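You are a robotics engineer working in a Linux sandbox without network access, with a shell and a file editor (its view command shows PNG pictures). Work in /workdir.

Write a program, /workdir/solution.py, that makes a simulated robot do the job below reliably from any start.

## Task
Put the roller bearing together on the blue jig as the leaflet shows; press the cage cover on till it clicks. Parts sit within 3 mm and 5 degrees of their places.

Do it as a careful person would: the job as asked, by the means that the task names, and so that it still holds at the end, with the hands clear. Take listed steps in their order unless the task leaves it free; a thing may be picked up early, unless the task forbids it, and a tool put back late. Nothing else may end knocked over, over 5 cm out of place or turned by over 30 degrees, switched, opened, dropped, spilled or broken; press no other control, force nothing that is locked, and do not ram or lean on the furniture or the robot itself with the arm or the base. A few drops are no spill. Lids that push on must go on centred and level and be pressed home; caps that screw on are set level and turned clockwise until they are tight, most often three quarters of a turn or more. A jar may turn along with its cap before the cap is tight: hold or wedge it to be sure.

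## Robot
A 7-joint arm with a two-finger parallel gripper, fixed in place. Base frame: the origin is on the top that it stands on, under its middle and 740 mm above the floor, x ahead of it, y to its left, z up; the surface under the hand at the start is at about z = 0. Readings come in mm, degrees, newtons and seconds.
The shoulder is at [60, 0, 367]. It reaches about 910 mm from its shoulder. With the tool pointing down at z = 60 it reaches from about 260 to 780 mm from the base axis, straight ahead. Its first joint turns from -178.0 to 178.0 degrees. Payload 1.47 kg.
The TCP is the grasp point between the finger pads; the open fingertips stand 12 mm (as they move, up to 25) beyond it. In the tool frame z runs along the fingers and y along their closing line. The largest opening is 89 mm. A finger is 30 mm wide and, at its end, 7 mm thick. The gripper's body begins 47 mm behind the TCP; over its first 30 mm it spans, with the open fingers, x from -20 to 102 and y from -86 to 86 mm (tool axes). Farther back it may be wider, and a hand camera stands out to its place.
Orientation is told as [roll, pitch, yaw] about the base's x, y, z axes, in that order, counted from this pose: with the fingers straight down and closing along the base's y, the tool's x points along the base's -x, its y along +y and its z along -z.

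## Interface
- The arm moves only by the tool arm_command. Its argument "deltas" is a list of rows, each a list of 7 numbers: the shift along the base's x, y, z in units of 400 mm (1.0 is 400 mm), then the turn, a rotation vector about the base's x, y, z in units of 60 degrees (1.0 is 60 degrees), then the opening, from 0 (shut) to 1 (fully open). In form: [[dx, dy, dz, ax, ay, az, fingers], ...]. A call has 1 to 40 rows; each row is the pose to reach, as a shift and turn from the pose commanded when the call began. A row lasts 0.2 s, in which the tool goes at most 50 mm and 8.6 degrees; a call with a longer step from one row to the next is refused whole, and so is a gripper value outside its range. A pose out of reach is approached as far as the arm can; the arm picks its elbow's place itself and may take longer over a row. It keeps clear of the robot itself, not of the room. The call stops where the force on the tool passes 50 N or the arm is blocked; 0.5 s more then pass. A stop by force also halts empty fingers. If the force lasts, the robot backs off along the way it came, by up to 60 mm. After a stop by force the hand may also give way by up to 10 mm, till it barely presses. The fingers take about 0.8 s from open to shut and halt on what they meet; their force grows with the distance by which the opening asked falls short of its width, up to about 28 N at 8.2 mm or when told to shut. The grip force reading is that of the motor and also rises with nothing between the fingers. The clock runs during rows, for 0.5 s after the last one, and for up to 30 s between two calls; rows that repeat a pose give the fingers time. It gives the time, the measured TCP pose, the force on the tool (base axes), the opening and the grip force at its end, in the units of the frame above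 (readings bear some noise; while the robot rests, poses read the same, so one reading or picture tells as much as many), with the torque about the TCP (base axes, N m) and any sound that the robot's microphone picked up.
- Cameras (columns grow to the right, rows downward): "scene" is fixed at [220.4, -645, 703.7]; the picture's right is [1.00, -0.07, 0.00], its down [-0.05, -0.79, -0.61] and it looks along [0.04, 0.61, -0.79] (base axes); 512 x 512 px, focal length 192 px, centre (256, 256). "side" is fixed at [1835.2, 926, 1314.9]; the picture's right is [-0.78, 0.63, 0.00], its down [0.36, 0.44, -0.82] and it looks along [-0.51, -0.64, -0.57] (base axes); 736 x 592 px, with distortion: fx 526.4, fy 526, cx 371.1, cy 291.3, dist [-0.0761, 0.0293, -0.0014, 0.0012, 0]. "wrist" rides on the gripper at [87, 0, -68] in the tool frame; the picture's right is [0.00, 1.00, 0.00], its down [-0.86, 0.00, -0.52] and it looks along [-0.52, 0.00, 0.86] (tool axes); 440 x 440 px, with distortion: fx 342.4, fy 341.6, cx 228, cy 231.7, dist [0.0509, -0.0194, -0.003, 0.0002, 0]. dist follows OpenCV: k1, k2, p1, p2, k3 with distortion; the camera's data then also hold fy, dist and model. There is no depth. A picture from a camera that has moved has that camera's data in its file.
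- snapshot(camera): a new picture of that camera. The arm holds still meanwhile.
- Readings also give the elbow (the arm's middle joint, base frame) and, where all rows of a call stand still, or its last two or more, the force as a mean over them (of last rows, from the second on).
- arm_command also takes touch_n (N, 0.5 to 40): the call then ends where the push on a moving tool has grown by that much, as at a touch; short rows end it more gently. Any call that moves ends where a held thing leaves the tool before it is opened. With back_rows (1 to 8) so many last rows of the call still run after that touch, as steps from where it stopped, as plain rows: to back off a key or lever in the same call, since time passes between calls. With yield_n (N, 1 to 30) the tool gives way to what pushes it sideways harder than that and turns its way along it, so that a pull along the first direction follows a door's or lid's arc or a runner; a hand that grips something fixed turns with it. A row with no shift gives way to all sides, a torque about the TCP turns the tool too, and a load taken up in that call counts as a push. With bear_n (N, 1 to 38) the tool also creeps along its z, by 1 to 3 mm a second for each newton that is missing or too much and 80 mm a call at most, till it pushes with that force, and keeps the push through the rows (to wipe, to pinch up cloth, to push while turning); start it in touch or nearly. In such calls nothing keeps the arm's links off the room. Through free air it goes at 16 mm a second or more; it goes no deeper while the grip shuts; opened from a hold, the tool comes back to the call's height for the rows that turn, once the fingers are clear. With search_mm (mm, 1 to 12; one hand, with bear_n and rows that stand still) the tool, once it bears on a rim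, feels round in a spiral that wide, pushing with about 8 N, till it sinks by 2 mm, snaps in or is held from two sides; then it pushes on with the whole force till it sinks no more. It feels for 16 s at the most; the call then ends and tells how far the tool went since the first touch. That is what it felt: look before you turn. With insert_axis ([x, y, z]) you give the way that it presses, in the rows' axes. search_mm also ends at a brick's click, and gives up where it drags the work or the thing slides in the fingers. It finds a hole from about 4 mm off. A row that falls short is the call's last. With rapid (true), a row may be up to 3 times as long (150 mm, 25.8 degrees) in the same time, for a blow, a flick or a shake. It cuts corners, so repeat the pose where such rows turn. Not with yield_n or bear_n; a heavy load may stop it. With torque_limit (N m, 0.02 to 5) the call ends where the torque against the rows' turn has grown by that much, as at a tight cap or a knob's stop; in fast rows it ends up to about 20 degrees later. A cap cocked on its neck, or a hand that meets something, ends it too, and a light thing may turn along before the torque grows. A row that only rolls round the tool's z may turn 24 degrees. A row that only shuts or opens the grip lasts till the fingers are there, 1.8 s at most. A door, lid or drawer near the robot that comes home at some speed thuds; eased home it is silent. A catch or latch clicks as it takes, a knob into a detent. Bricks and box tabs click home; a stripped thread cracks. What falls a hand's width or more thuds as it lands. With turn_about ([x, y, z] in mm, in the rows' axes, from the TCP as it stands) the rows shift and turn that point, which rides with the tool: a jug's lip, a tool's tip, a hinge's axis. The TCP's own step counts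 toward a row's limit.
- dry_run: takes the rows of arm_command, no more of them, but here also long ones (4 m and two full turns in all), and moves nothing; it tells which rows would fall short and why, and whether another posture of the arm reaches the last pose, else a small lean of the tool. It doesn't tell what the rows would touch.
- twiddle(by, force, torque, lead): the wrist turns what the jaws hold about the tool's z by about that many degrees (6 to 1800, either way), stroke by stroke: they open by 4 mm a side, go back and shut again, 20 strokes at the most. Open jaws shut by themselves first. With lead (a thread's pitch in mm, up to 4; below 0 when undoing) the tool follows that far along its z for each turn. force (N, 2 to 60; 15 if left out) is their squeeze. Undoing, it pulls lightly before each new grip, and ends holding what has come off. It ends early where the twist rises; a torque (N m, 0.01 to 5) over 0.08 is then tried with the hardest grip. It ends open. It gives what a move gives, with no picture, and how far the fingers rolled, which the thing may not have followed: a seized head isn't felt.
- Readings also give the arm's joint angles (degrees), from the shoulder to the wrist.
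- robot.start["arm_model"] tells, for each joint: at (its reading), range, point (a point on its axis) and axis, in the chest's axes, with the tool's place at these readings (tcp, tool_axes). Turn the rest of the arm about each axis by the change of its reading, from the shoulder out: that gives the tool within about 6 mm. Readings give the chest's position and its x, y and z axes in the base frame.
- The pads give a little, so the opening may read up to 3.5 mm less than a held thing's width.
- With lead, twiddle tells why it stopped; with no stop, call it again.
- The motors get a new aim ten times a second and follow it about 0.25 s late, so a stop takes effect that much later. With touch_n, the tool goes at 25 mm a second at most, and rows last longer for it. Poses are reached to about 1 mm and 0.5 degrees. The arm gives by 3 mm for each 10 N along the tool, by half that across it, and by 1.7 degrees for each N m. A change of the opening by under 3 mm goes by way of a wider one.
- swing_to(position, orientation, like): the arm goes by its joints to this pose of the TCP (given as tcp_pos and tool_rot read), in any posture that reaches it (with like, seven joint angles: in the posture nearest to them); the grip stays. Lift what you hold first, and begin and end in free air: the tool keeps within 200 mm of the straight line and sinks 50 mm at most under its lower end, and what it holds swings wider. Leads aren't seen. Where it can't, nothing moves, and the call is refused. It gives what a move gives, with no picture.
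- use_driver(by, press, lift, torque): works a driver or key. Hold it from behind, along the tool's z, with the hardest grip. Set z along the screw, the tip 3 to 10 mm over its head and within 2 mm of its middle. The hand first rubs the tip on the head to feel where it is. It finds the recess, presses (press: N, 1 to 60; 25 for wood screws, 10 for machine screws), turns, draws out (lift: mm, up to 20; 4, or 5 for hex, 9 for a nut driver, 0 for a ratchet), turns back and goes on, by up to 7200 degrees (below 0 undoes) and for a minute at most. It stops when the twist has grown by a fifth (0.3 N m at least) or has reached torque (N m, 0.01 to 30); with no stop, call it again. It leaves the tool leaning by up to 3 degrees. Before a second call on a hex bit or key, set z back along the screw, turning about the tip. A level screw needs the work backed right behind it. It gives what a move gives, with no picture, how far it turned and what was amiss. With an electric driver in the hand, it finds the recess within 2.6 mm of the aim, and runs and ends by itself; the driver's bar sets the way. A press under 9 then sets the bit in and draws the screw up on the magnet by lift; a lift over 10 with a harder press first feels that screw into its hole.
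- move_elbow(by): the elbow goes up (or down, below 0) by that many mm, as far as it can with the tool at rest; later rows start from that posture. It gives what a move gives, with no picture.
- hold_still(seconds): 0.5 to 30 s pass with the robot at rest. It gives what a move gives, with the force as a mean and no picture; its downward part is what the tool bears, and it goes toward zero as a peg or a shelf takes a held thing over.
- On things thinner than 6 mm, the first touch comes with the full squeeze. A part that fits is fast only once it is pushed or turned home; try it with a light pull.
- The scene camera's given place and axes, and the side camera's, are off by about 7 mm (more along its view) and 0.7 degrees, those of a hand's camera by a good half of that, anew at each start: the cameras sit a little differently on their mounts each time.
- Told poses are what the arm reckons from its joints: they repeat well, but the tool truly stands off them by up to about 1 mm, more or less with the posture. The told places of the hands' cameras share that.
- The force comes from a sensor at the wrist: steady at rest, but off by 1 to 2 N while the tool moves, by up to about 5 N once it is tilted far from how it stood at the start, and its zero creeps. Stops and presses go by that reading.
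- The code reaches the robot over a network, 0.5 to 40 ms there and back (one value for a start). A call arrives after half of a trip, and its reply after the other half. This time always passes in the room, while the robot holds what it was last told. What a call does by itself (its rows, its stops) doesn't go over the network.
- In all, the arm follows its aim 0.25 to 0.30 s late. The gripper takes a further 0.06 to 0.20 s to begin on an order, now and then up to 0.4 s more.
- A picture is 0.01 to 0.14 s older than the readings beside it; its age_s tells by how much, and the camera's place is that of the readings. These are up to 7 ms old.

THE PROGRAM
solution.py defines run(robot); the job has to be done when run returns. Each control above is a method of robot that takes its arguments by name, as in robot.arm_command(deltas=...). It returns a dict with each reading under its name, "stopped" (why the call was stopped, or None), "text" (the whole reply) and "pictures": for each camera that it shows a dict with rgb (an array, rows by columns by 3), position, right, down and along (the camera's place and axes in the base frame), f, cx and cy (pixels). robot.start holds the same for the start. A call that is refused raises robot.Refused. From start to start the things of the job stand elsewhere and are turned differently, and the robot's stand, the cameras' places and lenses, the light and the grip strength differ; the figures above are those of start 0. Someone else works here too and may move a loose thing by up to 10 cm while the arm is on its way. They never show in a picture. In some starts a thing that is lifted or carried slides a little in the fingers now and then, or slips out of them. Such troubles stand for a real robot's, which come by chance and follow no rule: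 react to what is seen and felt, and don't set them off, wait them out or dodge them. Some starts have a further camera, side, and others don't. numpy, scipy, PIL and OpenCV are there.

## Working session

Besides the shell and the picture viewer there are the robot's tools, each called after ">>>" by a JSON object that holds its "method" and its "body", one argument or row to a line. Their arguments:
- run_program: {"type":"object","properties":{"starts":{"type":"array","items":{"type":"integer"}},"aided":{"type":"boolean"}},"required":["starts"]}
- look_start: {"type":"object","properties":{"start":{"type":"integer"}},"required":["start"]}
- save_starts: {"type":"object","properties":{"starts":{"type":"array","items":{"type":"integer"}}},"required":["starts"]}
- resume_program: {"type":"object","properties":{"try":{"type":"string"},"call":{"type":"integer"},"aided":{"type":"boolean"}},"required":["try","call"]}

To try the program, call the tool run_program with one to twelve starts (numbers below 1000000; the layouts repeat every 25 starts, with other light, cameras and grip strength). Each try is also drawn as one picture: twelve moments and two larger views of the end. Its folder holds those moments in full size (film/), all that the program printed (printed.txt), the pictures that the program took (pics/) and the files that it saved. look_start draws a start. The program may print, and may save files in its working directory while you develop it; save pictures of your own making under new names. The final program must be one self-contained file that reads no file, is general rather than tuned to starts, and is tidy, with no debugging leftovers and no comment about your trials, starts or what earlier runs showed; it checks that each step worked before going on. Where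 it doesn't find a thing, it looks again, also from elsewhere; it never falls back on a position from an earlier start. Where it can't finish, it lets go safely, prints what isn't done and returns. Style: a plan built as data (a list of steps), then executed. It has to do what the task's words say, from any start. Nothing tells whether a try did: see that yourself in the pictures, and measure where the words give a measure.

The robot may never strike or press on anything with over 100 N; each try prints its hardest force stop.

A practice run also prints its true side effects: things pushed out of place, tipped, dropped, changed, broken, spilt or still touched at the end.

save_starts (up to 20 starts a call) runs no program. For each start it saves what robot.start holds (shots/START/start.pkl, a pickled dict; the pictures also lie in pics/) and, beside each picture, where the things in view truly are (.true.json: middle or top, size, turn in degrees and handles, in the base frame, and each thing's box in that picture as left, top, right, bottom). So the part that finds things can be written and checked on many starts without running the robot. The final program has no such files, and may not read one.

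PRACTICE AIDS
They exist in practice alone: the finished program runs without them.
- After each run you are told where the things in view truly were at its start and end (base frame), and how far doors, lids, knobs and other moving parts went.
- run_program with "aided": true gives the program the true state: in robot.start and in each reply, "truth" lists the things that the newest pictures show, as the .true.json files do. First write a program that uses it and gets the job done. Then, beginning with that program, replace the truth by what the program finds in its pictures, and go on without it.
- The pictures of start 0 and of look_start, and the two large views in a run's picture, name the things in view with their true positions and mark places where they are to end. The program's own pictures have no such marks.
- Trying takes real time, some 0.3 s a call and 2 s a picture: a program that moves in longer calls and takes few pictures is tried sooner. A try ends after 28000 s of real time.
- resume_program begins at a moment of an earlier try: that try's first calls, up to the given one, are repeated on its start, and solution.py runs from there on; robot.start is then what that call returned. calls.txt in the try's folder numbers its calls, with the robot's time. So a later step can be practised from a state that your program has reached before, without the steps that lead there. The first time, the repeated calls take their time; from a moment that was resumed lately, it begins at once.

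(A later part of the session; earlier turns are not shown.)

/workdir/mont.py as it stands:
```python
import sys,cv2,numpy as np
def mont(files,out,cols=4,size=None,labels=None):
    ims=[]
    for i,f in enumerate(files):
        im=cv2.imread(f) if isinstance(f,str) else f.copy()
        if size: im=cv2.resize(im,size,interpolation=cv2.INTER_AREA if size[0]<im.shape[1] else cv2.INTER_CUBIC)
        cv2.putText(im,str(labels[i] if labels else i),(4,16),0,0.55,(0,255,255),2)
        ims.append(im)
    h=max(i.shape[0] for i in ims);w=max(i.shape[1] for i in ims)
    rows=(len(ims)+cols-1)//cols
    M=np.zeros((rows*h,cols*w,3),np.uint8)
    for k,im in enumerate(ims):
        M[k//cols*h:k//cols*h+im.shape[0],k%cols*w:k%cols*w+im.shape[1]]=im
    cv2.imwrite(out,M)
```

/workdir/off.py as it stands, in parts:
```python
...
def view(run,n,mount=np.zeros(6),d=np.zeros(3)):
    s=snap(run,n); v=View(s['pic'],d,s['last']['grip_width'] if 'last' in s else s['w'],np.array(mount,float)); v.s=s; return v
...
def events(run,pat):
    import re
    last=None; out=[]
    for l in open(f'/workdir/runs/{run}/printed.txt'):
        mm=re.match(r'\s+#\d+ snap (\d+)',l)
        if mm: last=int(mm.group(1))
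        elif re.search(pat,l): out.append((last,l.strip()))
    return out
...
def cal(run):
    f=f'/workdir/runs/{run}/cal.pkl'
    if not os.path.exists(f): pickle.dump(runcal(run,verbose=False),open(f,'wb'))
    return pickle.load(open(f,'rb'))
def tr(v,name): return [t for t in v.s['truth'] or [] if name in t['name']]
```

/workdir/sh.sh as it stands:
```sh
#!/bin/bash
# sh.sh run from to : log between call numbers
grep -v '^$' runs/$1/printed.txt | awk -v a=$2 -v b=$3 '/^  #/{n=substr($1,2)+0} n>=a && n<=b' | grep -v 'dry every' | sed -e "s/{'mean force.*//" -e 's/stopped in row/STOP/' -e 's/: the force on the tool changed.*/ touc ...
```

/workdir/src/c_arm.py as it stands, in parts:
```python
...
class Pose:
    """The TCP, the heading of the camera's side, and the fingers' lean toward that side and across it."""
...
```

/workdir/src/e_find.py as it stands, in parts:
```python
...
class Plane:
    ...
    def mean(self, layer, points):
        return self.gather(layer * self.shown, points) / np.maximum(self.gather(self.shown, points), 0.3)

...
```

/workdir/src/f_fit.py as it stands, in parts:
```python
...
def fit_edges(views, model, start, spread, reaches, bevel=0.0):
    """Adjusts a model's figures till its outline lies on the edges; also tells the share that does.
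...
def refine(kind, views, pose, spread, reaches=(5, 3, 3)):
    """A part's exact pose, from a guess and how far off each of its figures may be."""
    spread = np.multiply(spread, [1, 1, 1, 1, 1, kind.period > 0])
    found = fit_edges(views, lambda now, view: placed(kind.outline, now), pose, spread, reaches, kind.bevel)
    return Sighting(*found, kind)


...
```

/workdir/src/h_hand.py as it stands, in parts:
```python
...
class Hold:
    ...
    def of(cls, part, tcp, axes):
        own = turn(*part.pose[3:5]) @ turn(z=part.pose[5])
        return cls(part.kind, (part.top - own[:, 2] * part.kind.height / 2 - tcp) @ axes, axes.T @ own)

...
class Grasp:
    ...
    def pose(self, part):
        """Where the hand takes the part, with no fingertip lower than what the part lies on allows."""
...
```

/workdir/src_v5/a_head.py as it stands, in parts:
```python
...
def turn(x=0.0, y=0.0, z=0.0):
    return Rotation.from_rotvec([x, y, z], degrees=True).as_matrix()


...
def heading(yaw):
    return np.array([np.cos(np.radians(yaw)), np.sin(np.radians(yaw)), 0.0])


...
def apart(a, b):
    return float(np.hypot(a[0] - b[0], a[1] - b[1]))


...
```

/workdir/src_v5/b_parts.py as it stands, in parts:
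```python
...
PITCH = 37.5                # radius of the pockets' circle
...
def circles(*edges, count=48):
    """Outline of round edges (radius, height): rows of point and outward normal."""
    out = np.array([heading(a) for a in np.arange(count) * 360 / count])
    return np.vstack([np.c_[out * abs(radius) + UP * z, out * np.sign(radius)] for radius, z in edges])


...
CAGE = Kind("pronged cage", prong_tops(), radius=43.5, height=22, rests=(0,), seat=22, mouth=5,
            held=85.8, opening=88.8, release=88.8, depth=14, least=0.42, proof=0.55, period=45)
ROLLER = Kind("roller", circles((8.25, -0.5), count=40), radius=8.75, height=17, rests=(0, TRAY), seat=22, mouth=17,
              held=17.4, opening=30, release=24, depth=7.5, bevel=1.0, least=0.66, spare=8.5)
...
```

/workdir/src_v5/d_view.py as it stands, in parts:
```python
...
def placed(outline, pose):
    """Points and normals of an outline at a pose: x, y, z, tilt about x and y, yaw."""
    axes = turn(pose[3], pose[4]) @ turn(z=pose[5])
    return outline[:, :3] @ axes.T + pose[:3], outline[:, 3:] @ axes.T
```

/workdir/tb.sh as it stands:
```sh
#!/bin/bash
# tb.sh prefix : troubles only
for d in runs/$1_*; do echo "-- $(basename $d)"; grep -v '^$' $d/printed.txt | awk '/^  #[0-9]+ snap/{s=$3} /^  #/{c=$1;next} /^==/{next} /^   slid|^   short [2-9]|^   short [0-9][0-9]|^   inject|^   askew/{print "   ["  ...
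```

>>> {"method": "run_program", "body": {
  "starts": [426,429,432,435,436,437,438,439,441,440],
  "aided": true
}}

```text
start 426: the program ran to its end; ended at 534 s after 465 calls; force stops 0; side effects: none; picture: runs/036_start426/film.png
truly, at the start (base frame, mm): flat steel ring middle [614.0, -258.0, 21.0], turned 1.0 degrees; pronged cage middle [325.0, -104.0, 11.0], turned -83.0 degrees; ribbed inner ring middle [458.0, -386.0, 11.0], turned 164.0 degrees; large outer ring middle [672.0, -107.0, 14.0], turned -66.0 degrees; bearing roller middle [337.0, -350.0, 9.0], turned -146.0 degrees; bearing roller middle [410.0, -123.0, 9.0], turned -40.0 degrees; bearing roller middle [228.0, -427.0, 9.0], turned -42.0 degrees; bearing roller middle [509.0, -126.0, 9.0], turned -179.0 degrees; bearing roller middle [232.0, -155.0, 9.0], turned -114.0 degrees; bearing roller middle [354.0, -408.0, 9.0], turned -173.0 degrees; bearing roller middle [285.0, -256.0, 13.0], turned 45.0 degrees; cage cover middle [729.0, -256.0, 20.0], turned 1.0 degrees; leaflet middle [453.0, 92.0, 133.0], turned -2.0 degrees
truly, at the end (base frame, mm): flat steel ring middle [450.0, -241.0, 25.0], turned -45.0 degrees; pronged cage middle [451.0, -241.0, 33.0], turned -91.0 degrees; ribbed inner ring middle [450.0, -241.0, 38.0], turned 165.0 degrees; large outer ring middle [451.0, -241.0, 36.0], turned -97.0 degrees; bearing roller middle [450.0, -279.0, 36.0], turned -102.0 degrees; bearing roller middle [424.0, -214.0, 36.0], turned 37.0 degrees; bearing roller middle [451.0, -204.0, 36.0], turned 32.0 degrees; bearing roller middle [477.0, -216.0, 36.0], turned 135.0 degrees; bearing roller middle [424.0, -267.0, 36.0], turned -158.0 degrees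; bearing roller middle [413.0, -241.0, 36.0], turned 77.0 degrees; cage cover middle [451.0, -241.0, 47.0], turned -36.0 degrees; shallow tray middle [201.0, -259.0, 6.0], turned -3.0 degrees; leaflet middle [453.0, 92.0, 133.0], turned -2.0 degrees; ring rest middle [679.0, -257.0, 9.0], turned 1.0 degrees

start 429: the program ran to its end; ended at 622 s after 533 calls; force stops 0; side effects: none; picture: runs/036_start429/film.png
truly, at the start (base frame, mm): flat steel ring middle [655.0, 271.0, 21.0], turned 49.0 degrees; pronged cage middle [251.0, 129.0, 11.0], turned 0.0 degrees; ribbed inner ring middle [522.0, 314.0, 11.0], turned -90.0 degrees; large outer ring middle [571.0, 443.0, 14.0], turned 137.0 degrees; bearing roller middle [581.0, 72.0, 9.0], turned -156.0 degrees; bearing roller middle [419.0, 234.0, 9.0], turned 82.0 degrees; bearing roller middle [554.0, 35.0, 9.0], turned -23.0 degrees; bearing roller middle [723.0, 157.0, 9.0], turned 145.0 degrees; bearing roller middle [366.0, 190.0, 9.0], turned 154.0 degrees; bearing roller middle [494.0, -134.0, 9.0], turned 48.0 degrees; bearing roller middle [308.0, 27.0, 13.0], turned 114.0 degrees; bearing roller middle [361.0, 254.0, 9.0], turned -24.0 degrees; cage cover middle [730.0, 359.0, 20.0], turned 49.0 degrees; leaflet middle [300.0, 436.0, 133.0], turned 43.0 degrees; ring rest middle [697.0, 321.0, 9.0], turned 49.0 degrees
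truly, at the end (base frame, mm): flat steel ring middle [524.0, 183.0, 25.0], turned 0.0 degrees; pronged cage middle [524.0, 183.0, 33.0], turned -45.0 degrees; ribbed inner ring middle [523.0, 184.0, 38.0], turned -149.0 degrees; large outer ring middle [523.0, 183.0, 36.0], turned 123.0 degrees; bearing roller middle [498.0, 157.0, 36.0], turned 168.0 degrees; bearing roller middle [524.0, 146.0, 36.0], turned 65.0 degrees; bearing roller middle [561.0, 183.0, 36.0], turned 23.0 degrees; bearing roller middle [487.0, 183.0, 36.0], turned -141.0 degrees; bearing roller middle [524.0, 220.0, 36.0], turned 125.0 degrees; bearing roller middle [550.0, 209.0, 36.0], turned 19.0 degrees; bearing roller middle [550.0, 157.0, 36.0], turned 143.0 degrees; bearing roller middle [497.0, 209.0, 36.0], turned -23.0 degrees; cage cover middle [524.0, 183.0, 47.0], turned 18.0 degrees; shallow tray middle [360.0, 20.0, 6.0], turned 48.0 degrees; leaflet middle [300.0, 436.0, 133.0], turned 43.0 degrees; ring rest middle [700.0, 319.0, 9.0], turned 49.0 degrees

start 432: the program ran to its end; ended at 505 s after 428 calls; force stops 0; side effects: none; picture: runs/036_start432/film.png
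truly, at the start (base frame, mm): flat steel ring middle [682.0, -287.0, 21.0], turned 22.0 degrees; pronged cage middle [377.0, -52.0, 11.0], turned -162.0 degrees; ribbed inner ring middle [601.0, -64.0, 11.0], turned 105.0 degrees; large outer ring middle [805.0, -49.0, 14.0], turned 44.0 degrees; bearing roller middle [251.0, -173.0, 13.0], turned 73.0 degrees; bearing roller middle [261.0, -24.0, 9.0], turned -61.0 degrees; bearing roller middle [376.0, -457.0, 9.0], turned -166.0 degrees; bearing roller middle [181.0, -172.0, 13.0], turned 78.0 degrees; bearing roller middle [505.0, -343.0, 9.0], turned -3.0 degrees; bearing roller middle [322.0, -314.0, 9.0], turned -159.0 degrees; bearing roller middle [485.0, -78.0, 9.0], turned 168.0 degrees; bearing roller middle [472.0, -396.0, 9.0], turned 142.0 degrees; cage cover middle [789.0, -243.0, 20.0], turned 22.0 degrees; leaflet middle [485.0, 129.0, 133.0], turned -3.0 degrees
truly, at the end (base frame, mm): flat steel ring middle [500.0, -191.0, 25.0], turned 34.0 degrees; pronged cage middle [500.0, -191.0, 33.0], turned 180.0 degrees; ribbed inner ring middle [500.0, -191.0, 38.0], turned 60.0 degrees; large outer ring middle [500.0, -192.0, 36.0], turned 61.0 degrees; bearing roller middle [500.0, -154.0, 36.0], turned -62.0 degrees; bearing roller middle [474.0, -217.0, 36.0], turned -18.0 degrees; bearing roller middle [463.0, -191.0, 36.0], turned 156.0 degrees; bearing roller middle [474.0, -165.0, 36.0], turned -147.0 degrees; cage cover middle [500.0, -191.0, 47.0], turned 0.0 degrees; shallow tray middle [262.0, -196.0, 6.0], turned 4.0 degrees; leaflet middle [485.0, 129.0, 133.0], turned -3.0 degrees; ring rest middle [743.0, -262.0, 9.0], turned 22.0 degrees

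start 435: the program ran to its end; ended at 536 s after 444 calls; force stops 0; side effects: none; picture: runs/036_start435/film.png
truly, at the start (base frame, mm): flat steel ring middle [528.0, 332.0, 21.0], turned 65.0 degrees; pronged cage middle [272.0, 352.0, 11.0], turned -11.0 degrees; ribbed inner ring middle [359.0, 434.0, 11.0], turned -153.0 degrees; large outer ring middle [476.0, 572.0, 14.0], turned 153.0 degrees; bearing roller middle [216.0, 140.0, 9.0], turned 175.0 degrees; bearing roller middle [229.0, 261.0, 9.0], turned -96.0 degrees; bearing roller middle [448.0, 166.0, 9.0], turned -83.0 degrees; bearing roller middle [144.0, 74.0, 9.0], turned -42.0 degrees; bearing roller middle [307.0, -23.0, 13.0], turned 162.0 degrees; bearing roller middle [440.0, 117.0, 9.0], turned -107.0 degrees; bearing roller middle [453.0, 73.0, 9.0], turned -3.0 degrees; bearing roller middle [509.0, 185.0, 9.0], turned -144.0 degrees; cage cover middle [576.0, 436.0, 20.0], turned 65.0 degrees; leaflet middle [109.0, 454.0, 133.0], turned 48.0 degrees
truly, at the end (base frame, mm): flat steel ring middle [347.0, 219.0, 25.0], turned 50.0 degrees; pronged cage middle [347.0, 220.0, 33.0], turned -45.0 degrees; ribbed inner ring middle [347.0, 219.0, 38.0], turned -168.0 degrees; large outer ring middle [346.0, 220.0, 36.0], turned 154.0 degrees; bearing roller middle [384.0, 220.0, 36.0], turned -125.0 degrees; bearing roller middle [373.0, 246.0, 36.0], turned 173.0 degrees; bearing roller middle [373.0, 193.0, 36.0], turned -154.0 degrees; bearing roller middle [347.0, 256.0, 36.0], turned -18.0 degrees; cage cover middle [347.0, 220.0, 47.0], turned 28.0 degrees; ring rest middle [555.0, 391.0, 9.0], turned 65.0 degrees; shallow tray middle [276.0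, -27.0, 6.0], turned 55.0 degrees; leaflet middle [109.0, 454.0, 133.0], turned 48.0 degrees

start 436: the program ran to its end; ended at 542 s after 457 calls; force stops 0; side effects: none; picture: runs/036_start436/film.png
truly, at the start (base frame, mm): flat steel ring middle [717.0, 230.0, 21.0], turned 43.0 degrees; pronged cage middle [322.0, 153.0, 11.0], turned -51.0 degrees; ribbed inner ring middle [445.0, 269.0, 11.0], turned -166.0 degrees; large outer ring middle [652.0, 413.0, 14.0], turned 114.0 degrees; bearing roller middle [640.0, 64.0, 9.0], turned -101.0 degrees; bearing roller middle [411.0, 184.0, 9.0], turned 134.0 degrees; bearing roller middle [693.0, 49.0, 9.0], turned 132.0 degrees; cage cover middle [801.0, 308.0, 20.0], turned 43.0 degrees; leaflet middle [360.0, 426.0, 133.0], turned 46.0 degrees
truly, at the end (base frame, mm): flat steel ring middle [559.0, 148.0, 25.0], turned 12.0 degrees; pronged cage middle [559.0, 148.0, 33.0], turned -44.0 degrees; ribbed inner ring middle [559.0, 148.0, 38.0], turned 164.0 degrees; large outer ring middle [559.0, 148.0, 36.0], turned 36.0 degrees; bearing roller middle [522.0, 147.0, 36.0], turned -137.0 degrees; cage cover middle [559.0, 148.0, 47.0], turned 20.0 degrees; shallow tray middle [435.0, -29.0, 6.0], turned 47.0 degrees; leaflet middle [360.0, 426.0, 133.0], turned 46.0 degrees; ring rest middle [765.0, 274.0, 9.0], turned 43.0 degrees

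start 437: the program ran to its end; ended at 518 s after 439 calls; force stops 0; side effects: none; picture: runs/036_start437/film.png
truly, at the start (base frame, mm): flat steel ring middle [258.0, -541.0, 21.0], turned -100.0 degrees; pronged cage middle [378.0, -231.0, 11.0], turned 99.0 degrees; ribbed inner ring middle [76.0, -318.0, 11.0], turned 176.0 degrees; large outer ring middle [414.0, -717.0, 14.0], turned -171.0 degrees; bearing roller middle [388.0, -24.0, 9.0], turned -49.0 degrees; bearing roller middle [336.0, -136.0, 9.0], turned -40.0 degrees; bearing roller middle [414.0, -134.0, 9.0], turned 155.0 degrees; bearing roller middle [340.0, 67.0, 9.0], turned 74.0 degrees; bearing roller middle [396.0, -376.0, 9.0], turned -70.0 degrees; bearing roller middle [200.0, -23.0, 13.0], turned -93.0 degrees; cage cover middle [238.0, -654.0, 20.0], turned -100.0 degrees; leaflet middle [579.0, -290.0, 133.0], turned -97.0 degrees; shallow tray middle [234.0, -112.0, 6.0], turned -97.0 degrees
truly, at the end (base frame, mm): flat steel ring middle [260.0, -350.0, 25.0], turned -56.0 degrees; pronged cage middle [260.0, -350.0, 33.0], turned 135.0 degrees; ribbed inner ring middle [260.0, -350.0, 38.0], turned -140.0 degrees; large outer ring middle [259.0, -349.0, 36.0], turned -142.0 degrees; bearing roller middle [285.0, -377.0, 36.0], turned 101.0 degrees; bearing roller middle [222.0, -350.0, 36.0], turned -139.0 degrees; bearing roller middle [296.0, -351.0, 36.0], turned -101.0 degrees; bearing roller middle [233.0, -377.0, 36.0], turned -73.0 degrees; bearing roller middle [286.0, -324.0, 36.0], turned 153.0 degrees; bearing roller middle [259.0, -387.0, 36.0], turned 59.0 degrees; bearing roller middle [260.0, -313.0, 36.0], turned -11.0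 degrees; bearing roller middle [233.0, -324.0, 36.0], turned 147.0 degrees; cage cover middle [260.0, -350.0, 47.0], turned -78.0 degrees; shallow tray middle [234.0, -112.0, 6.0], turned -97.0 degrees; ring rest middle [247.0, -605.0, 9.0], turned -100.0 degrees; leaflet middle [579.0, -290.0, 133.0], turned -97.0 degrees

start 438: the program ran to its end; ended at 521 s after 429 calls; force stops 0; side effects: none; picture: runs/036_start438/film.png
truly, at the start (base frame, mm): flat steel ring middle [640.0, 110.0, 21.0], turned 61.0 degrees; pronged cage middle [243.0, 116.0, 11.0], turned 3.0 degrees; ribbed inner ring middle [434.0, 311.0, 11.0], turned -99.0 degrees; large outer ring middle [589.0, 445.0, 14.0], turned 171.0 degrees; bearing roller middle [526.0, -28.0, 9.0], turned 3.0 degrees; bearing roller middle [400.0, -9.0, 13.0], turned -127.0 degrees; bearing roller middle [180.0, -80.0, 9.0], turned 62.0 degrees; bearing roller middle [376.0, 200.0, 9.0], turned -129.0 degrees; bearing roller middle [324.0, -194.0, 9.0], turned -106.0 degrees; bearing roller middle [496.0, 261.0, 9.0], turned 144.0 degrees; bearing roller middle [553.0, 49.0, 9.0], turned -86.0 degrees; bearing roller middle [371.0, 129.0, 9.0], turned -129.0 degrees; cage cover middle [694.0, 211.0, 20.0], turned 61.0 degrees; shallow tray middle [341.0, -23.0, 6.0], turned 45.0 degrees; ring rest middle [671.0, 167.0, 9.0], turned 61.0 degrees
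truly, at the end (base frame, mm): flat steel ring middle [488.0, 149.0, 25.0], turned 76.0 degrees; pronged cage middle [489.0, 148.0, 33.0], turned -46.0 degrees; ribbed inner ring middle [488.0, 149.0, 38.0], turned -146.0 degrees; large outer ring middle [488.0, 148.0, 36.0], turned 141.0 degrees; bearing roller middle [462.0, 123.0, 36.0], turned -44.0 degrees; bearing roller middle [525.0, 148.0, 36.0], turned -39.0 degrees; bearing roller middle [514.0, 122.0, 36.0], turned 135.0 degrees; bearing roller middle [489.0, 185.0, 36.0], turned -173.0 degrees; bearing roller middle [451.0, 149.0, 36.0], turned 13.0 degrees; bearing roller middle [515.0, 174.0, 36.0], turned 38.0 degrees; bearing roller middle [488.0, 112.0, 36.0], turned -57.0 degrees; bearing roller middle [463.0, 175.0, 36.0], turned -114.0 degrees; cage cover middle [489.0, 148.0, 47.0], turned 24.0 degrees; shallow tray middle [341.0, -23.0, 6.0], turned 45.0 degrees; ring rest middle [671.0, 167.0, 9.0], turned 61.0 degrees; leaflet middle [273.0, 401.0, 133.0], turned 46.0 degrees

start 439: the program ran to its end; ended at 541 s after 461 calls; force stops 0; side effects: none; picture: runs/036_start439/film.png
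truly, at the start (base frame, mm): flat steel ring middle [444.0, -325.0, 21.0], turned -21.0 degrees; pronged cage middle [414.0, 62.0, 11.0], turned -34.0 degrees; ribbed inner ring middle [623.0, -174.0, 11.0], turned 50.0 degrees; large outer ring middle [724.0, -273.0, 14.0], turned 143.0 degrees; bearing roller middle [338.0, -27.0, 13.0], turned 108.0 degrees; bearing roller middle [508.0, -32.0, 9.0], turned 171.0 degrees; bearing roller middle [392.0, 214.0, 9.0], turned 100.0 degrees; bearing roller middle [603.0, -33.0, 9.0], turned 68.0 degrees; bearing roller middle [351.0, 173.0, 9.0], turned 171.0 degrees; bearing roller middle [563.0, 10.0, 9.0], turned -75.0 degrees; cage cover middle [551.0, -365.0, 20.0], turned -21.0 degrees; leaflet middle [673.0, 104.0, 133.0], turned -46.0 degrees; shallow tray middle [274.0, -1.0, 6.0], turned -53.0 degrees
truly, at the end (base frame, mm): flat steel ring middle [431.0, -135.0, 25.0], turned 9.0 degrees; pronged cage middle [431.0, -135.0, 33.0], turned -136.0 degrees; ribbed inner ring middle [432.0, -135.0, 38.0], turned 66.0 degrees; large outer ring middle [432.0, -136.0, 36.0], turned 142.0 degrees; bearing roller middle [457.0, -162.0, 36.0], turned 167.0 degrees; bearing roller middle [430.0, -172.0, 36.0], turned 54.0 degrees; bearing roller middle [469.0, -136.0, 36.0], turned -24.0 degrees; bearing roller middle [458.0, -109.0, 36.0], turned -15.0 degrees; cage cover middle [431.0, -135.0, 47.0], turned -13.0 degrees; shallow tray middle [274.0, -1.0, 6.0], turned -53.0 degrees; ring rest middle [505.0, -347.0, 9.0], turned -21.0 degrees; leaflet middle [673.0, 104.0, 133.0], turned -46.0 degrees

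start 441: the program ran to its end; ended at 537 s after 458 calls; force stops 0; side effects: none; picture: runs/036_start441/film.png
truly, at the start (base frame, mm): flat steel ring middle [174.0, 333.0, 21.0], turned -78.0 degrees; pronged cage middle [342.0, 698.0, 11.0], turned 152.0 degrees; ribbed inner ring middle [312.0, 313.0, 11.0], turned -94.0 degrees; large outer ring middle [428.0, 159.0, 14.0], turned 101.0 degrees; bearing roller middle [170.0, 652.0, 13.0], turned 100.0 degrees; bearing roller middle [108.0, 690.0, 9.0], turned -73.0 degrees; bearing roller middle [322.0, 511.0, 9.0], turned -69.0 degrees; bearing roller middle [89.0, 490.0, 9.0], turned -81.0 degrees; bearing roller middle [214.0, 740.0, 13.0], turned 94.0 degrees; bearing roller middle [32.0, 719.0, 9.0], turned 50.0 degrees; bearing roller middle [100.0, 450.0, 9.0], turned 170.0 degrees; bearing roller middle [360.0, 449.0, 9.0], turned 43.0 degrees; cage cover middle [197.0, 221.0, 20.0], turned -78.0 degrees; ring rest middle [187.0, 270.0, 9.0], turned -78.0 degrees
truly, at the end (base frame, mm): flat steel ring middle [210.0, 500.0, 25.0], turned -79.0 degrees; pronged cage middle [211.0, 501.0, 33.0], turned 180.0 degrees; ribbed inner ring middle [210.0, 500.0, 38.0], turned -50.0 degrees; large outer ring middle [211.0, 501.0, 36.0], turned 161.0 degrees; bearing roller middle [211.0, 538.0, 36.0], turned 12.0 degrees; bearing roller middle [173.0, 501.0, 36.0], turned -78.0 degrees; bearing roller middle [248.0, 500.0, 36.0], turned 7.0 degrees; bearing roller middle [211.0, 464.0, 36.0], turned 173.0 degrees; bearing roller middle [184.0, 527.0, 36.0], turned 61.0 degrees; bearing roller middle [184.0, 474.0, 36.0], turned 94.0 degrees; bearing roller middle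 [237.0, 474.0, 36.0], turned 124.0 degrees; bearing roller middle [237.0, 526.0, 36.0], turned 117.0 degrees; cage cover middle [211.0, 501.0, 47.0], turned -71.0 degrees; ring rest middle [187.0, 270.0, 9.0], turned -78.0 degrees; shallow tray middle [202.0, 722.0, 6.0], turned -89.0 degrees; leaflet middle [548.0, 561.0, 133.0], turned -88.0 degrees

start 440: the program ran to its end; ended at 539 s after 461 calls; force stops 0; side effects: none; picture: runs/036_start440/film.png
truly, at the start (base frame, mm): flat steel ring middle [672.0, 173.0, 21.0], turned 10.0 degrees; pronged cage middle [294.0, 106.0, 11.0], turned 42.0 degrees; ribbed inner ring middle [410.0, 187.0, 11.0], turned -67.0 degrees; large outer ring middle [676.0, 477.0, 14.0], turned 59.0 degrees; bearing roller middle [218.0, -119.0, 9.0], turned -3.0 degrees; bearing roller middle [573.0, -98.0, 9.0], turned -147.0 degrees; bearing roller middle [604.0, -14.0, 9.0], turned -64.0 degrees; bearing roller middle [594.0, 39.0, 9.0], turned -167.0 degrees; bearing roller middle [231.0, 60.0, 9.0], turned -15.0 degrees; bearing roller middle [240.0, -181.0, 9.0], turned 13.0 degrees; bearing roller middle [376.0, 77.0, 9.0], turned 51.0 degrees; bearing roller middle [481.0, -97.0, 9.0], turned 4.0 degrees; cage cover middle [786.0, 192.0, 20.0], turned 10.0 degrees; shallow tray middle [376.0, -58.0, 6.0], turned 45.0 degrees
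truly, at the end (base frame, mm): flat steel ring middle [524.0, 113.0, 25.0], turned -5.0 degrees; pronged cage middle [524.0, 113.0, 33.0], turned 0.0 degrees; ribbed inner ring middle [524.0, 113.0, 38.0], turned -67.0 degrees; large outer ring middle [524.0, 112.0, 36.0], turned 30.0 degrees; bearing roller middle [524.0, 75.0, 36.0], turned -132.0 degrees; bearing roller middle [498.0, 139.0, 36.0], turned 103.0 degrees; bearing roller middle [497.0, 86.0, 36.0], turned -9.0 degrees; bearing roller middle [487.0, 113.0, 36.0], turned 108.0 degrees; cage cover middle [524.0, 113.0, 47.0], turned 17.0 degrees; shallow tray middle [376.0, -58.0, 6.0], turned 45.0 degrees; leaflet middle [325.0, 397.0, 133.0], turned 44.0 degrees; ring rest middle [736.0, 184.0, 9.0], turned 10.0 degrees
```

```bash
cd /workdir; ./tb.sh 036 170; grep -c 'The bearing is assembled' runs/036_*/printed.txt; grep -h "heard" runs/036_*/printed.txt | sed -e "s/.*heard/heard/" | sort | uniq -c
```

```text
-- 036_start426
   [#160 s45] stand roller 2 in a pocket: the part slipped out of the fingers
   [#328 s77]   short 5.9
-- 036_start429
   [#143 s42]   short 16.5
   [#311 s72]   short 5.5
   [#357 s80]   short 9.8
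   [#361 s81]   slid [ 0.76  0.09 -0.55] [ 1.4 -9.6] 0.89
   [#368 s81] lower the inner ring between the rollers: the ribbed inner ring doesn't go in as it is held
   [#408 s88] press the cage cover on: the part slipped out of the fingers
   [#423 s92]   askew cage cover [([728.5, 356.0, 22.0, 0.0, 0.0, 0.0], 0.89)]
   [#462 s97]   short 2.7
   [#469 s98]   short 2.6
   [#476 s99]   short 2.79
-- 036_start432
   [#96 s34]   short 4.3
-- 036_start435
-- 036_start436
   [#120 s40]   askew pronged cage [([373.1, 74.0, 21.8, 0.0, -0.0, 39.6], 0.62)]
   [#195 s53] stand roller 3 in a pocket: the arm stopped on its way: out of reach
   [#217 s57]   short 15.5
-- 036_start437
   [#279 s64]   short 5.7
-- 036_start438
-- 036_start439
   [#119 s40]   askew pronged cage [([395.8, 123.0, 20.8, -0.0, 0.0, 16.1], 0.66)]
   [#135 s43]   slid [-1.22 -0.12  1.34] [-0.1 -0.1] 0.9
-- 036_start440
   [#304 s68]   short 6.7
-- 036_start441
   [#213 s52]   short 6.8
   [#254 s58]   short 6.9
   [#277 s62]   short 5.3
runs/036_start426/printed.txt:1
runs/036_start429/printed.txt:1
runs/036_start432/printed.txt:1
runs/036_start435/printed.txt:1
runs/036_start436/printed.txt:1
runs/036_start437/printed.txt:1
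runs/036_start438/printed.txt:1
runs/036_start439/printed.txt:1
runs/036_start440/printed.txt:1
runs/036_start441/printed.txt:1
     10 heard': 'snap'}
```

```bash
cd /workdir; ./sh.sh 036_start429 338 500 160 | grep -v 'snap [0-9]*$' | awk '/touch_n|^   |^==|^[a-z]/' | sed -e "s/{'touch_n': \([0-9.]*\)}/T\1/" -e 's/ J\[[^]]*\]//' | cut -c1-130; grep -v '^  #' runs/036_start429/printed.txt | grep 'pin\|hold' | head -22
```

```text
   cage [ 1.41 -1.61 -0.72] 0.62
== lower the inner ring between the rollers
   pin ribbed inner ring [ 0.4 -0.7 -0. ] [22.1 -0.  -0. ] 0.78
  #349 4 T4.0 t409.7 [520.9 313.2 37.4] [-0.2 0.2 -120.0] F[-0.4 0.4 0.1] w76.0 g0.1  
   hold ribbed inner ring [-0.78  0.02 -0.  ] 0.8
  #356 4 T5 t420.3 [523.9 182.0 77.5] [0.1 0.1 -179.8] F[-0.2 0.3 -2.5] w64.3 g28.0 STOP 4 touch
  #357 7 T7 t421.6 [523.0 182.5 74.3] [0.1 0.1 -179.8] F[-0.7 0.0 -2.0] w64.3 g28.2 STOP 4 touch
   short 9.8
   hold ribbed inner ring [-2.6  -0.1  -0.01] 0.5
   slid [ 0.76  0.09 -0.55] [ 1.4 -9.6] 0.89
  #366 13 T4.0 t430.7 [431.2 282.2 38.0] [0.0 -9.5 -139.9] F[-0.4 -0.2 -2.6] w64.3 g27.2 STOP 11 touch
lower the inner ring between the rollers: the ribbed inner ring doesn't go in as it is held
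   seated ribbed inner ring [0.56 0.76 0.  ] 0.26
   pin ribbed inner ring [-0.5 -0.6 -0. ] [22.1 -0.  -0. ] 0.81
  #382 4 T4.0 t446.1 [428.2 280.1 37.7] [-0.3 -0.2 -140.0] F[-0.2 0.4 -0.1] w76.0 g0.0  
   hold ribbed inner ring [ 0.24  0.16 -0.  ] 0.75
  #390 4 T5 t456.0 [523.2 182.0 77.1] [0.0 0.1 179.9] F[-0.2 0.2 -2.5] w64.3 g27.3  
  #391 7 T7 t458.1 [521.4 183.5 64.7] [0.0 0.1 179.9] F[-0.1 0.1 -2.0] w64.3 g27.1 STOP 7 touch
   short 0.0
   seated ribbed inner ring [-0.2  -0.29  0.  ] 0.69
   cage [ 1.97 -1.19 -1.04] 0.62
== press the cage cover on
   pin cage cover [ 0.3  0.4 -0. ] [23.1  0.  -0. ] 0.87
  #406 4 T4.0 t472.5 [726.6 355.8 31.4] [-0.3 18.1 -135.0] F[0.3 1.1 0.0] w88.8 g0.0  
press the cage cover on: the part slipped out of the fingers
   seated cage cover [-0.43 -0.98  0.  ] 0.45
   askew cage cover [([728.5, 356.0, 22.0, 0.0, 0.0, 0.0], 0.89)]
   pin cage cover [ 0.3  0.1 -0. ] [23.1 -0.  -0. ] 0.88
  #434 3 T4.0 t503.9 [726.3 353.6 31.1] [0.0 17.9 -149.9] F[0.0 0.9 -0.4] w88.8 g0.0  
  #441 13 T4.0 t514.5 [646.2 99.8 17.5] [0.0 18.1 -180.0] F[-0.4 0.6 -0.2] w85.2 g28.0 STOP 11 touch
   pin cage cover [-0.3  0.6  0. ] [ 5.1  0.  -0. ] 0.93
  #453 4 T4.0 t526.8 [649.8 99.1 13.3] [0.1 0.1 -165.0] F[-0.3 0.1 0.0] w88.8 g0.1  
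   hold cage cover [ 0.57 -0.01  0.  ] 0.8
  #462 5 T7 t538.2 [523.6 183.5 61.6] [-0.4 0.4 -157.3] F[-0.8 -0.1 0.8] w86.8 g27.6 STOP 5 touch
   short 2.7
   hold cage cover [ 0.94 -0.07  0.01] 0.73
  #469 5 T7 t545.0 [523.3 183.1 61.5] [-0.2 0.5 -157.3] F[-0.5 -0.4 0.7] w86.8 g27.8 STOP 5 touch
   short 2.6
   hold cage cover [-0.07  0.02 -0.  ] 0.72
  #476 5 T7 t551.9 [523.9 183.7 61.7] [-0.3 0.6 -157.2] F[-1.3 0.0 0.7] w86.8 g27.3 STOP 5 touch
   short 2.79
   hold cage cover [0.21 0.39 0.  ] 0.85
  #483 5 T7 t558.9 [522.5 183.0 59.0] [0.1 0.8 -157.1] F[0.4 0.6 0.5] w86.8 g27.6 STOP 5 touch
   short 0.1
  #484 3 T10 t560.1 [522.5 183.0 59.0] [0.1 0.8 -157.1] F[-0.1 0.3 0.5] w86.8 g28.0 STOP 3 touch
   seated cage cover [-0.38 -1.47  0.  ] 0.95
== make sure that the cover has clicked
== lower the outer ring over the rollers
   pin large outer ring [-0.9 -0.  -0. ] [27.1  0.  -0. ] 0.52
  #500 12 T4.0 t577.8 [582.9 394.0 28.3] [-0.1 0.2 -165.0] F[-0.2 0.2 0.2] w26.0 g0.1  
   pin flat steel ring [ 0.1  0.1 -0. ] [23.1 -0.  -0. ] 0.81
   hold flat steel ring [-0.18  0.08 -0.  ] 0.95
   pin pronged cage [-0.6  0.5 -0. ] [22.1 -0.   0. ] 0.83
   hold pronged cage [-0.41  0.2  -0.  ] 0.56
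   pin roller [-0.9 -0.   0. ] [21.1  0.   0. ] 0.79
   hold roller [-0.32  0.07  0.  ] 1.0
   hold roller [ 0.04 -0.04 -0.  ] 1.0
   pin roller [4.1 1.1 0. ] [17.1  0.   0. ] 0.02
   pin roller [-0.5 -0.6  0. ] [17.1  0.   0. ] 0.81
   hold roller [ 0.53 -0.11 -0.  ] 1.0
   pin roller [-0.3  0.   0. ] [17.1  0.   0. ] 0.81
   hold roller [-1.2  -0.01 -0.  ] 0.95
   pin roller [-0.7 -0.2  0. ] [17.1  0.   0. ] 0.78
   hold roller [-0.29 -0.03 -0.  ] 1.0
   pin roller [-0.1 -0.4  0. ] [17.1  0.   0. ] 0.79
   hold roller [0.09 0.16 0.  ] 0.95
   pin roller [-0.1  0.1  0. ] [17.1  0.   0. ] 0.83
   hold roller [-0.11  0.19  0.  ] 1.0
   pin roller [-0.8  0.2  0. ] [17.1  0.   0. ] 0.83
   hold roller [-0.61  0.09 -0.  ] 1.0
   pin roller [-0.5 -0.4  0. ] [17.1  0.   0. ] 0.8
   hold roller [-0.88 -0.04  0.  ] 1.0
```

```bash
cd /workdir; cat > t51.py <<'E'
from off import *
runs=[r for r in sorted(os.listdir('runs')) if r[:3] in ('032','033','035','036')]
rows=[]
for run in runs:
    ev=events(run,r'^   cage|^== lower the inner|seated ribbed')
    i=[k for k,e in enumerate(ev) if e[1].startswith('==')]
    if not i: continue
    n=ev[i[0]-1][0]; n2=[e[0] for e in ev if 'seated' in e[1]][-1]
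    d,j,m,tc=cal(run); v=view(run,n,m,d); v2=view(run,n2,m,d)
    R=turn(z=Pose.of(v.tcp,v.tool_axes).yaw)[:2,:2]
    cg=max((refine(CAGE,[v],j+[0,0,22,0,0,y],[1.5,1.5,0,0,0,2],(6,3,2)) for y in (0,22)),key=lambda s:s.score)
    cg=refine(CAGE,[v],cg.pose,[1.5,1.5,0,0,0,2],(6,3,2))
    rs=[refine(ROLLER,[v],np.r_[cg.top+heading(cg.pose[5]+45*k)*PITCH,0,0,0],[1,1,0,0,0,0],(3,2)).top for k in range(8)]
    rc=np.mean(rs,0); rr=np.mean([apart(r,rc) for r in rs])
    T=[t['centre'] for t in tr(v,'roller') if apart(t['centre'],j)<45]
    if len(T)<8: continue
    jt=np.mean([t['centre'] for t in tr(v,'flat')+tr(v2,'flat')+tr(v2,'ribbed')*2 if apart(t['centre'],j)<9],0)
    true=(np.mean(T,0)-jt)[:2]
    post,_=fit_edges([v],lambda now,view:placed(circles((19.3,0)),now),j+[0,0,11,0,0,0],[1,1,0,0,0,0],(3,2))
    rows.append(np.r_[true@R,(cg.pose-j)[:2]@R,(rc-j[:3])[:2]@R,(post-j)[:2]@R,rr])
    print(run[-3:],rows[-1],(jt-j[:3])[:2])
A=np.array(rows)
for name,e in (('none',0*A[:,:2]),('cage',A[:,2:4]),('rollers',A[:,4:6]),('cage*.6',.6*A[:,2:4]),('rollers*.7',.7*A[:,4:6]),('both',(A[:,2:4]+A[:,4:6])/2)):
    r=e-A[:,:2]; print(name,r.mean(0),r.std(0),np.linalg.norm(r,axis=1).max().round(2))
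print('cage-rollers',(A[:,2:4]-A[:,4:6]).mean(0),(A[:,2:4]-A[:,4:6]).std(0))
E
timeout 570 python t51.py
```

```text
315 [-0.17 -0.61  0.47 -1.47  0.56 -1.48  1.1  -0.14 37.19] [ 0.78 -0.13]
317 [ 1.38  0.04  1.77  0.37  1.76  0.6   1.09  0.47 37.  ] [0.04 0.28]
318 [ 0.87 -0.06  1.21  0.29  1.16  0.38  0.67  0.11 37.26] [0.71 0.89]
319 [ 0.98 -0.31  1.38 -0.35  1.49 -0.27  1.04  0.33 37.38] [ 0.58 -0.14]
320 [-0.13 -0.12  0.44  0.34  0.37  0.22  1.12  0.3  37.25] [-0.76  0.33]
322 [ 0.2  -0.76  0.74 -1.03  0.89 -0.89  1.06 -0.1  37.15] [2.02 0.21]
323 [ 1.36 -0.44  1.29 -0.54  1.49 -0.47  0.92  0.12 37.  ] [0.15 0.51]
324 [ 0.74 -0.92  0.55 -0.62  0.4  -0.96  0.79  0.16 37.7 ] [ 0.15 -0.12]
401 [-0.79 -0.97 -0.59 -1.   -0.62 -1.25  1.06 -0.41 37.51] [0.47 0.18]
404 [ 0.5  -0.04  0.51 -0.16  0.65 -0.07  1.13  0.13 37.02] [ 0.51 -0.17]
408 [ 1.   -0.08  1.01 -0.37  0.91 -0.27  1.04  0.06 37.32] [ 0.8  -0.12]
412 [ 0.6   0.98  0.89  0.89  0.91  1.13  0.86  0.4  37.27] [-0.15  0.22]
425 [-1.1   0.67 -1.48  0.87 -1.48  0.87  0.09 -0.21 37.38] [0.04 0.88]
427 [ 0.47 -0.53  0.26 -0.92  0.19 -0.76  0.9   0.16 37.29] [1.2 0.6]
428 [-0.9  -0.3  -1.48  0.53 -1.29  0.3   0.74  0.18 37.32] [-0.27  0.19]
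429 [ 0.31 -1.11  1.27 -1.55  1.11 -1.58  1.12 -0.17 37.63] [1.67 0.32]
430 [ 0.73 -0.3   0.65  0.29  0.68  0.64  0.83  0.71 37.23] [-0.11  0.57]
431 [-0.1  -1.41  0.14 -1.21  0.25 -1.45  0.77 -0.17 37.31] [0.19 0.4 ]
433 [ 0.23 -0.27  0.43 -0.98  0.63 -0.79  0.86 -0.14 37.  ] [-0.26 -0.26]
434 [-0.   -1.33 -0.03 -0.88 -0.16 -1.13  0.87 -0.3  37.19] [ 0.38 -0.04]
446 [-1.33  0.1  -2.41  1.14 -2.15  1.06  0.71  0.86 37.23] [0.05 0.09]
426 [ 0.1  -1.68 -0.55 -1.8  -0.28 -1.87  0.92  0.24 37.17] [-0.2  -0.64]
429 [ 0.68 -1.41  1.39 -1.64  1.25 -1.57  1.02  0.37 37.5 ] [ 1.21 -0.22]
432 [-0.19 -0.7  -0.85 -1.09 -0.76 -1.14  0.98  0.52 37.26] [ 0.02 -1.26]
435 [ 0.03  0.5   0.75  0.49  0.8   0.69  1.3   0.4  37.13] [0.7  0.02]
436 [ 0.09 -0.51 -0.1  -1.32 -0.06 -1.32  0.87 -0.19 37.09] [ 0.85 -0.12]
437 [ 0.78  0.64  0.79  0.21  1.    0.57  0.58 -0.07 37.02] [-0.53 -0.08]
438 [ 1.08 -0.82  0.98 -0.64  0.96 -0.35  0.75  0.21 37.04] [0.47 0.53]
439 [-0.64 -0.21 -0.99 -0.64 -0.53 -0.62  0.78  0.23 36.9 ] [-0.76  0.06]
440 [-0.01 -0.87 -0.86 -0.61 -0.65 -0.82  0.64  0.4  37.35] [-0.68  0.25]
441 [ 0.85 -0.58  0.65 -0.4   0.9  -0.45  0.9  -0.22 37.27] [0.02 0.01]
none [-0.25  0.43] [0.69 0.63] 1.68
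cage [ 0.02 -0.01] [0.48 0.44] 1.51
rollers [0.09 0.01] [0.43 0.43] 1.26
cage*.6 [-0.09  0.17] [0.31 0.35] 0.8
rollers*.7 [-0.01  0.14] [0.3 0.3] 0.79
both [ 0.05 -0.  ] [0.45 0.43] 1.38
cage-rollers [-0.07 -0.02] [0.15 0.18]
```

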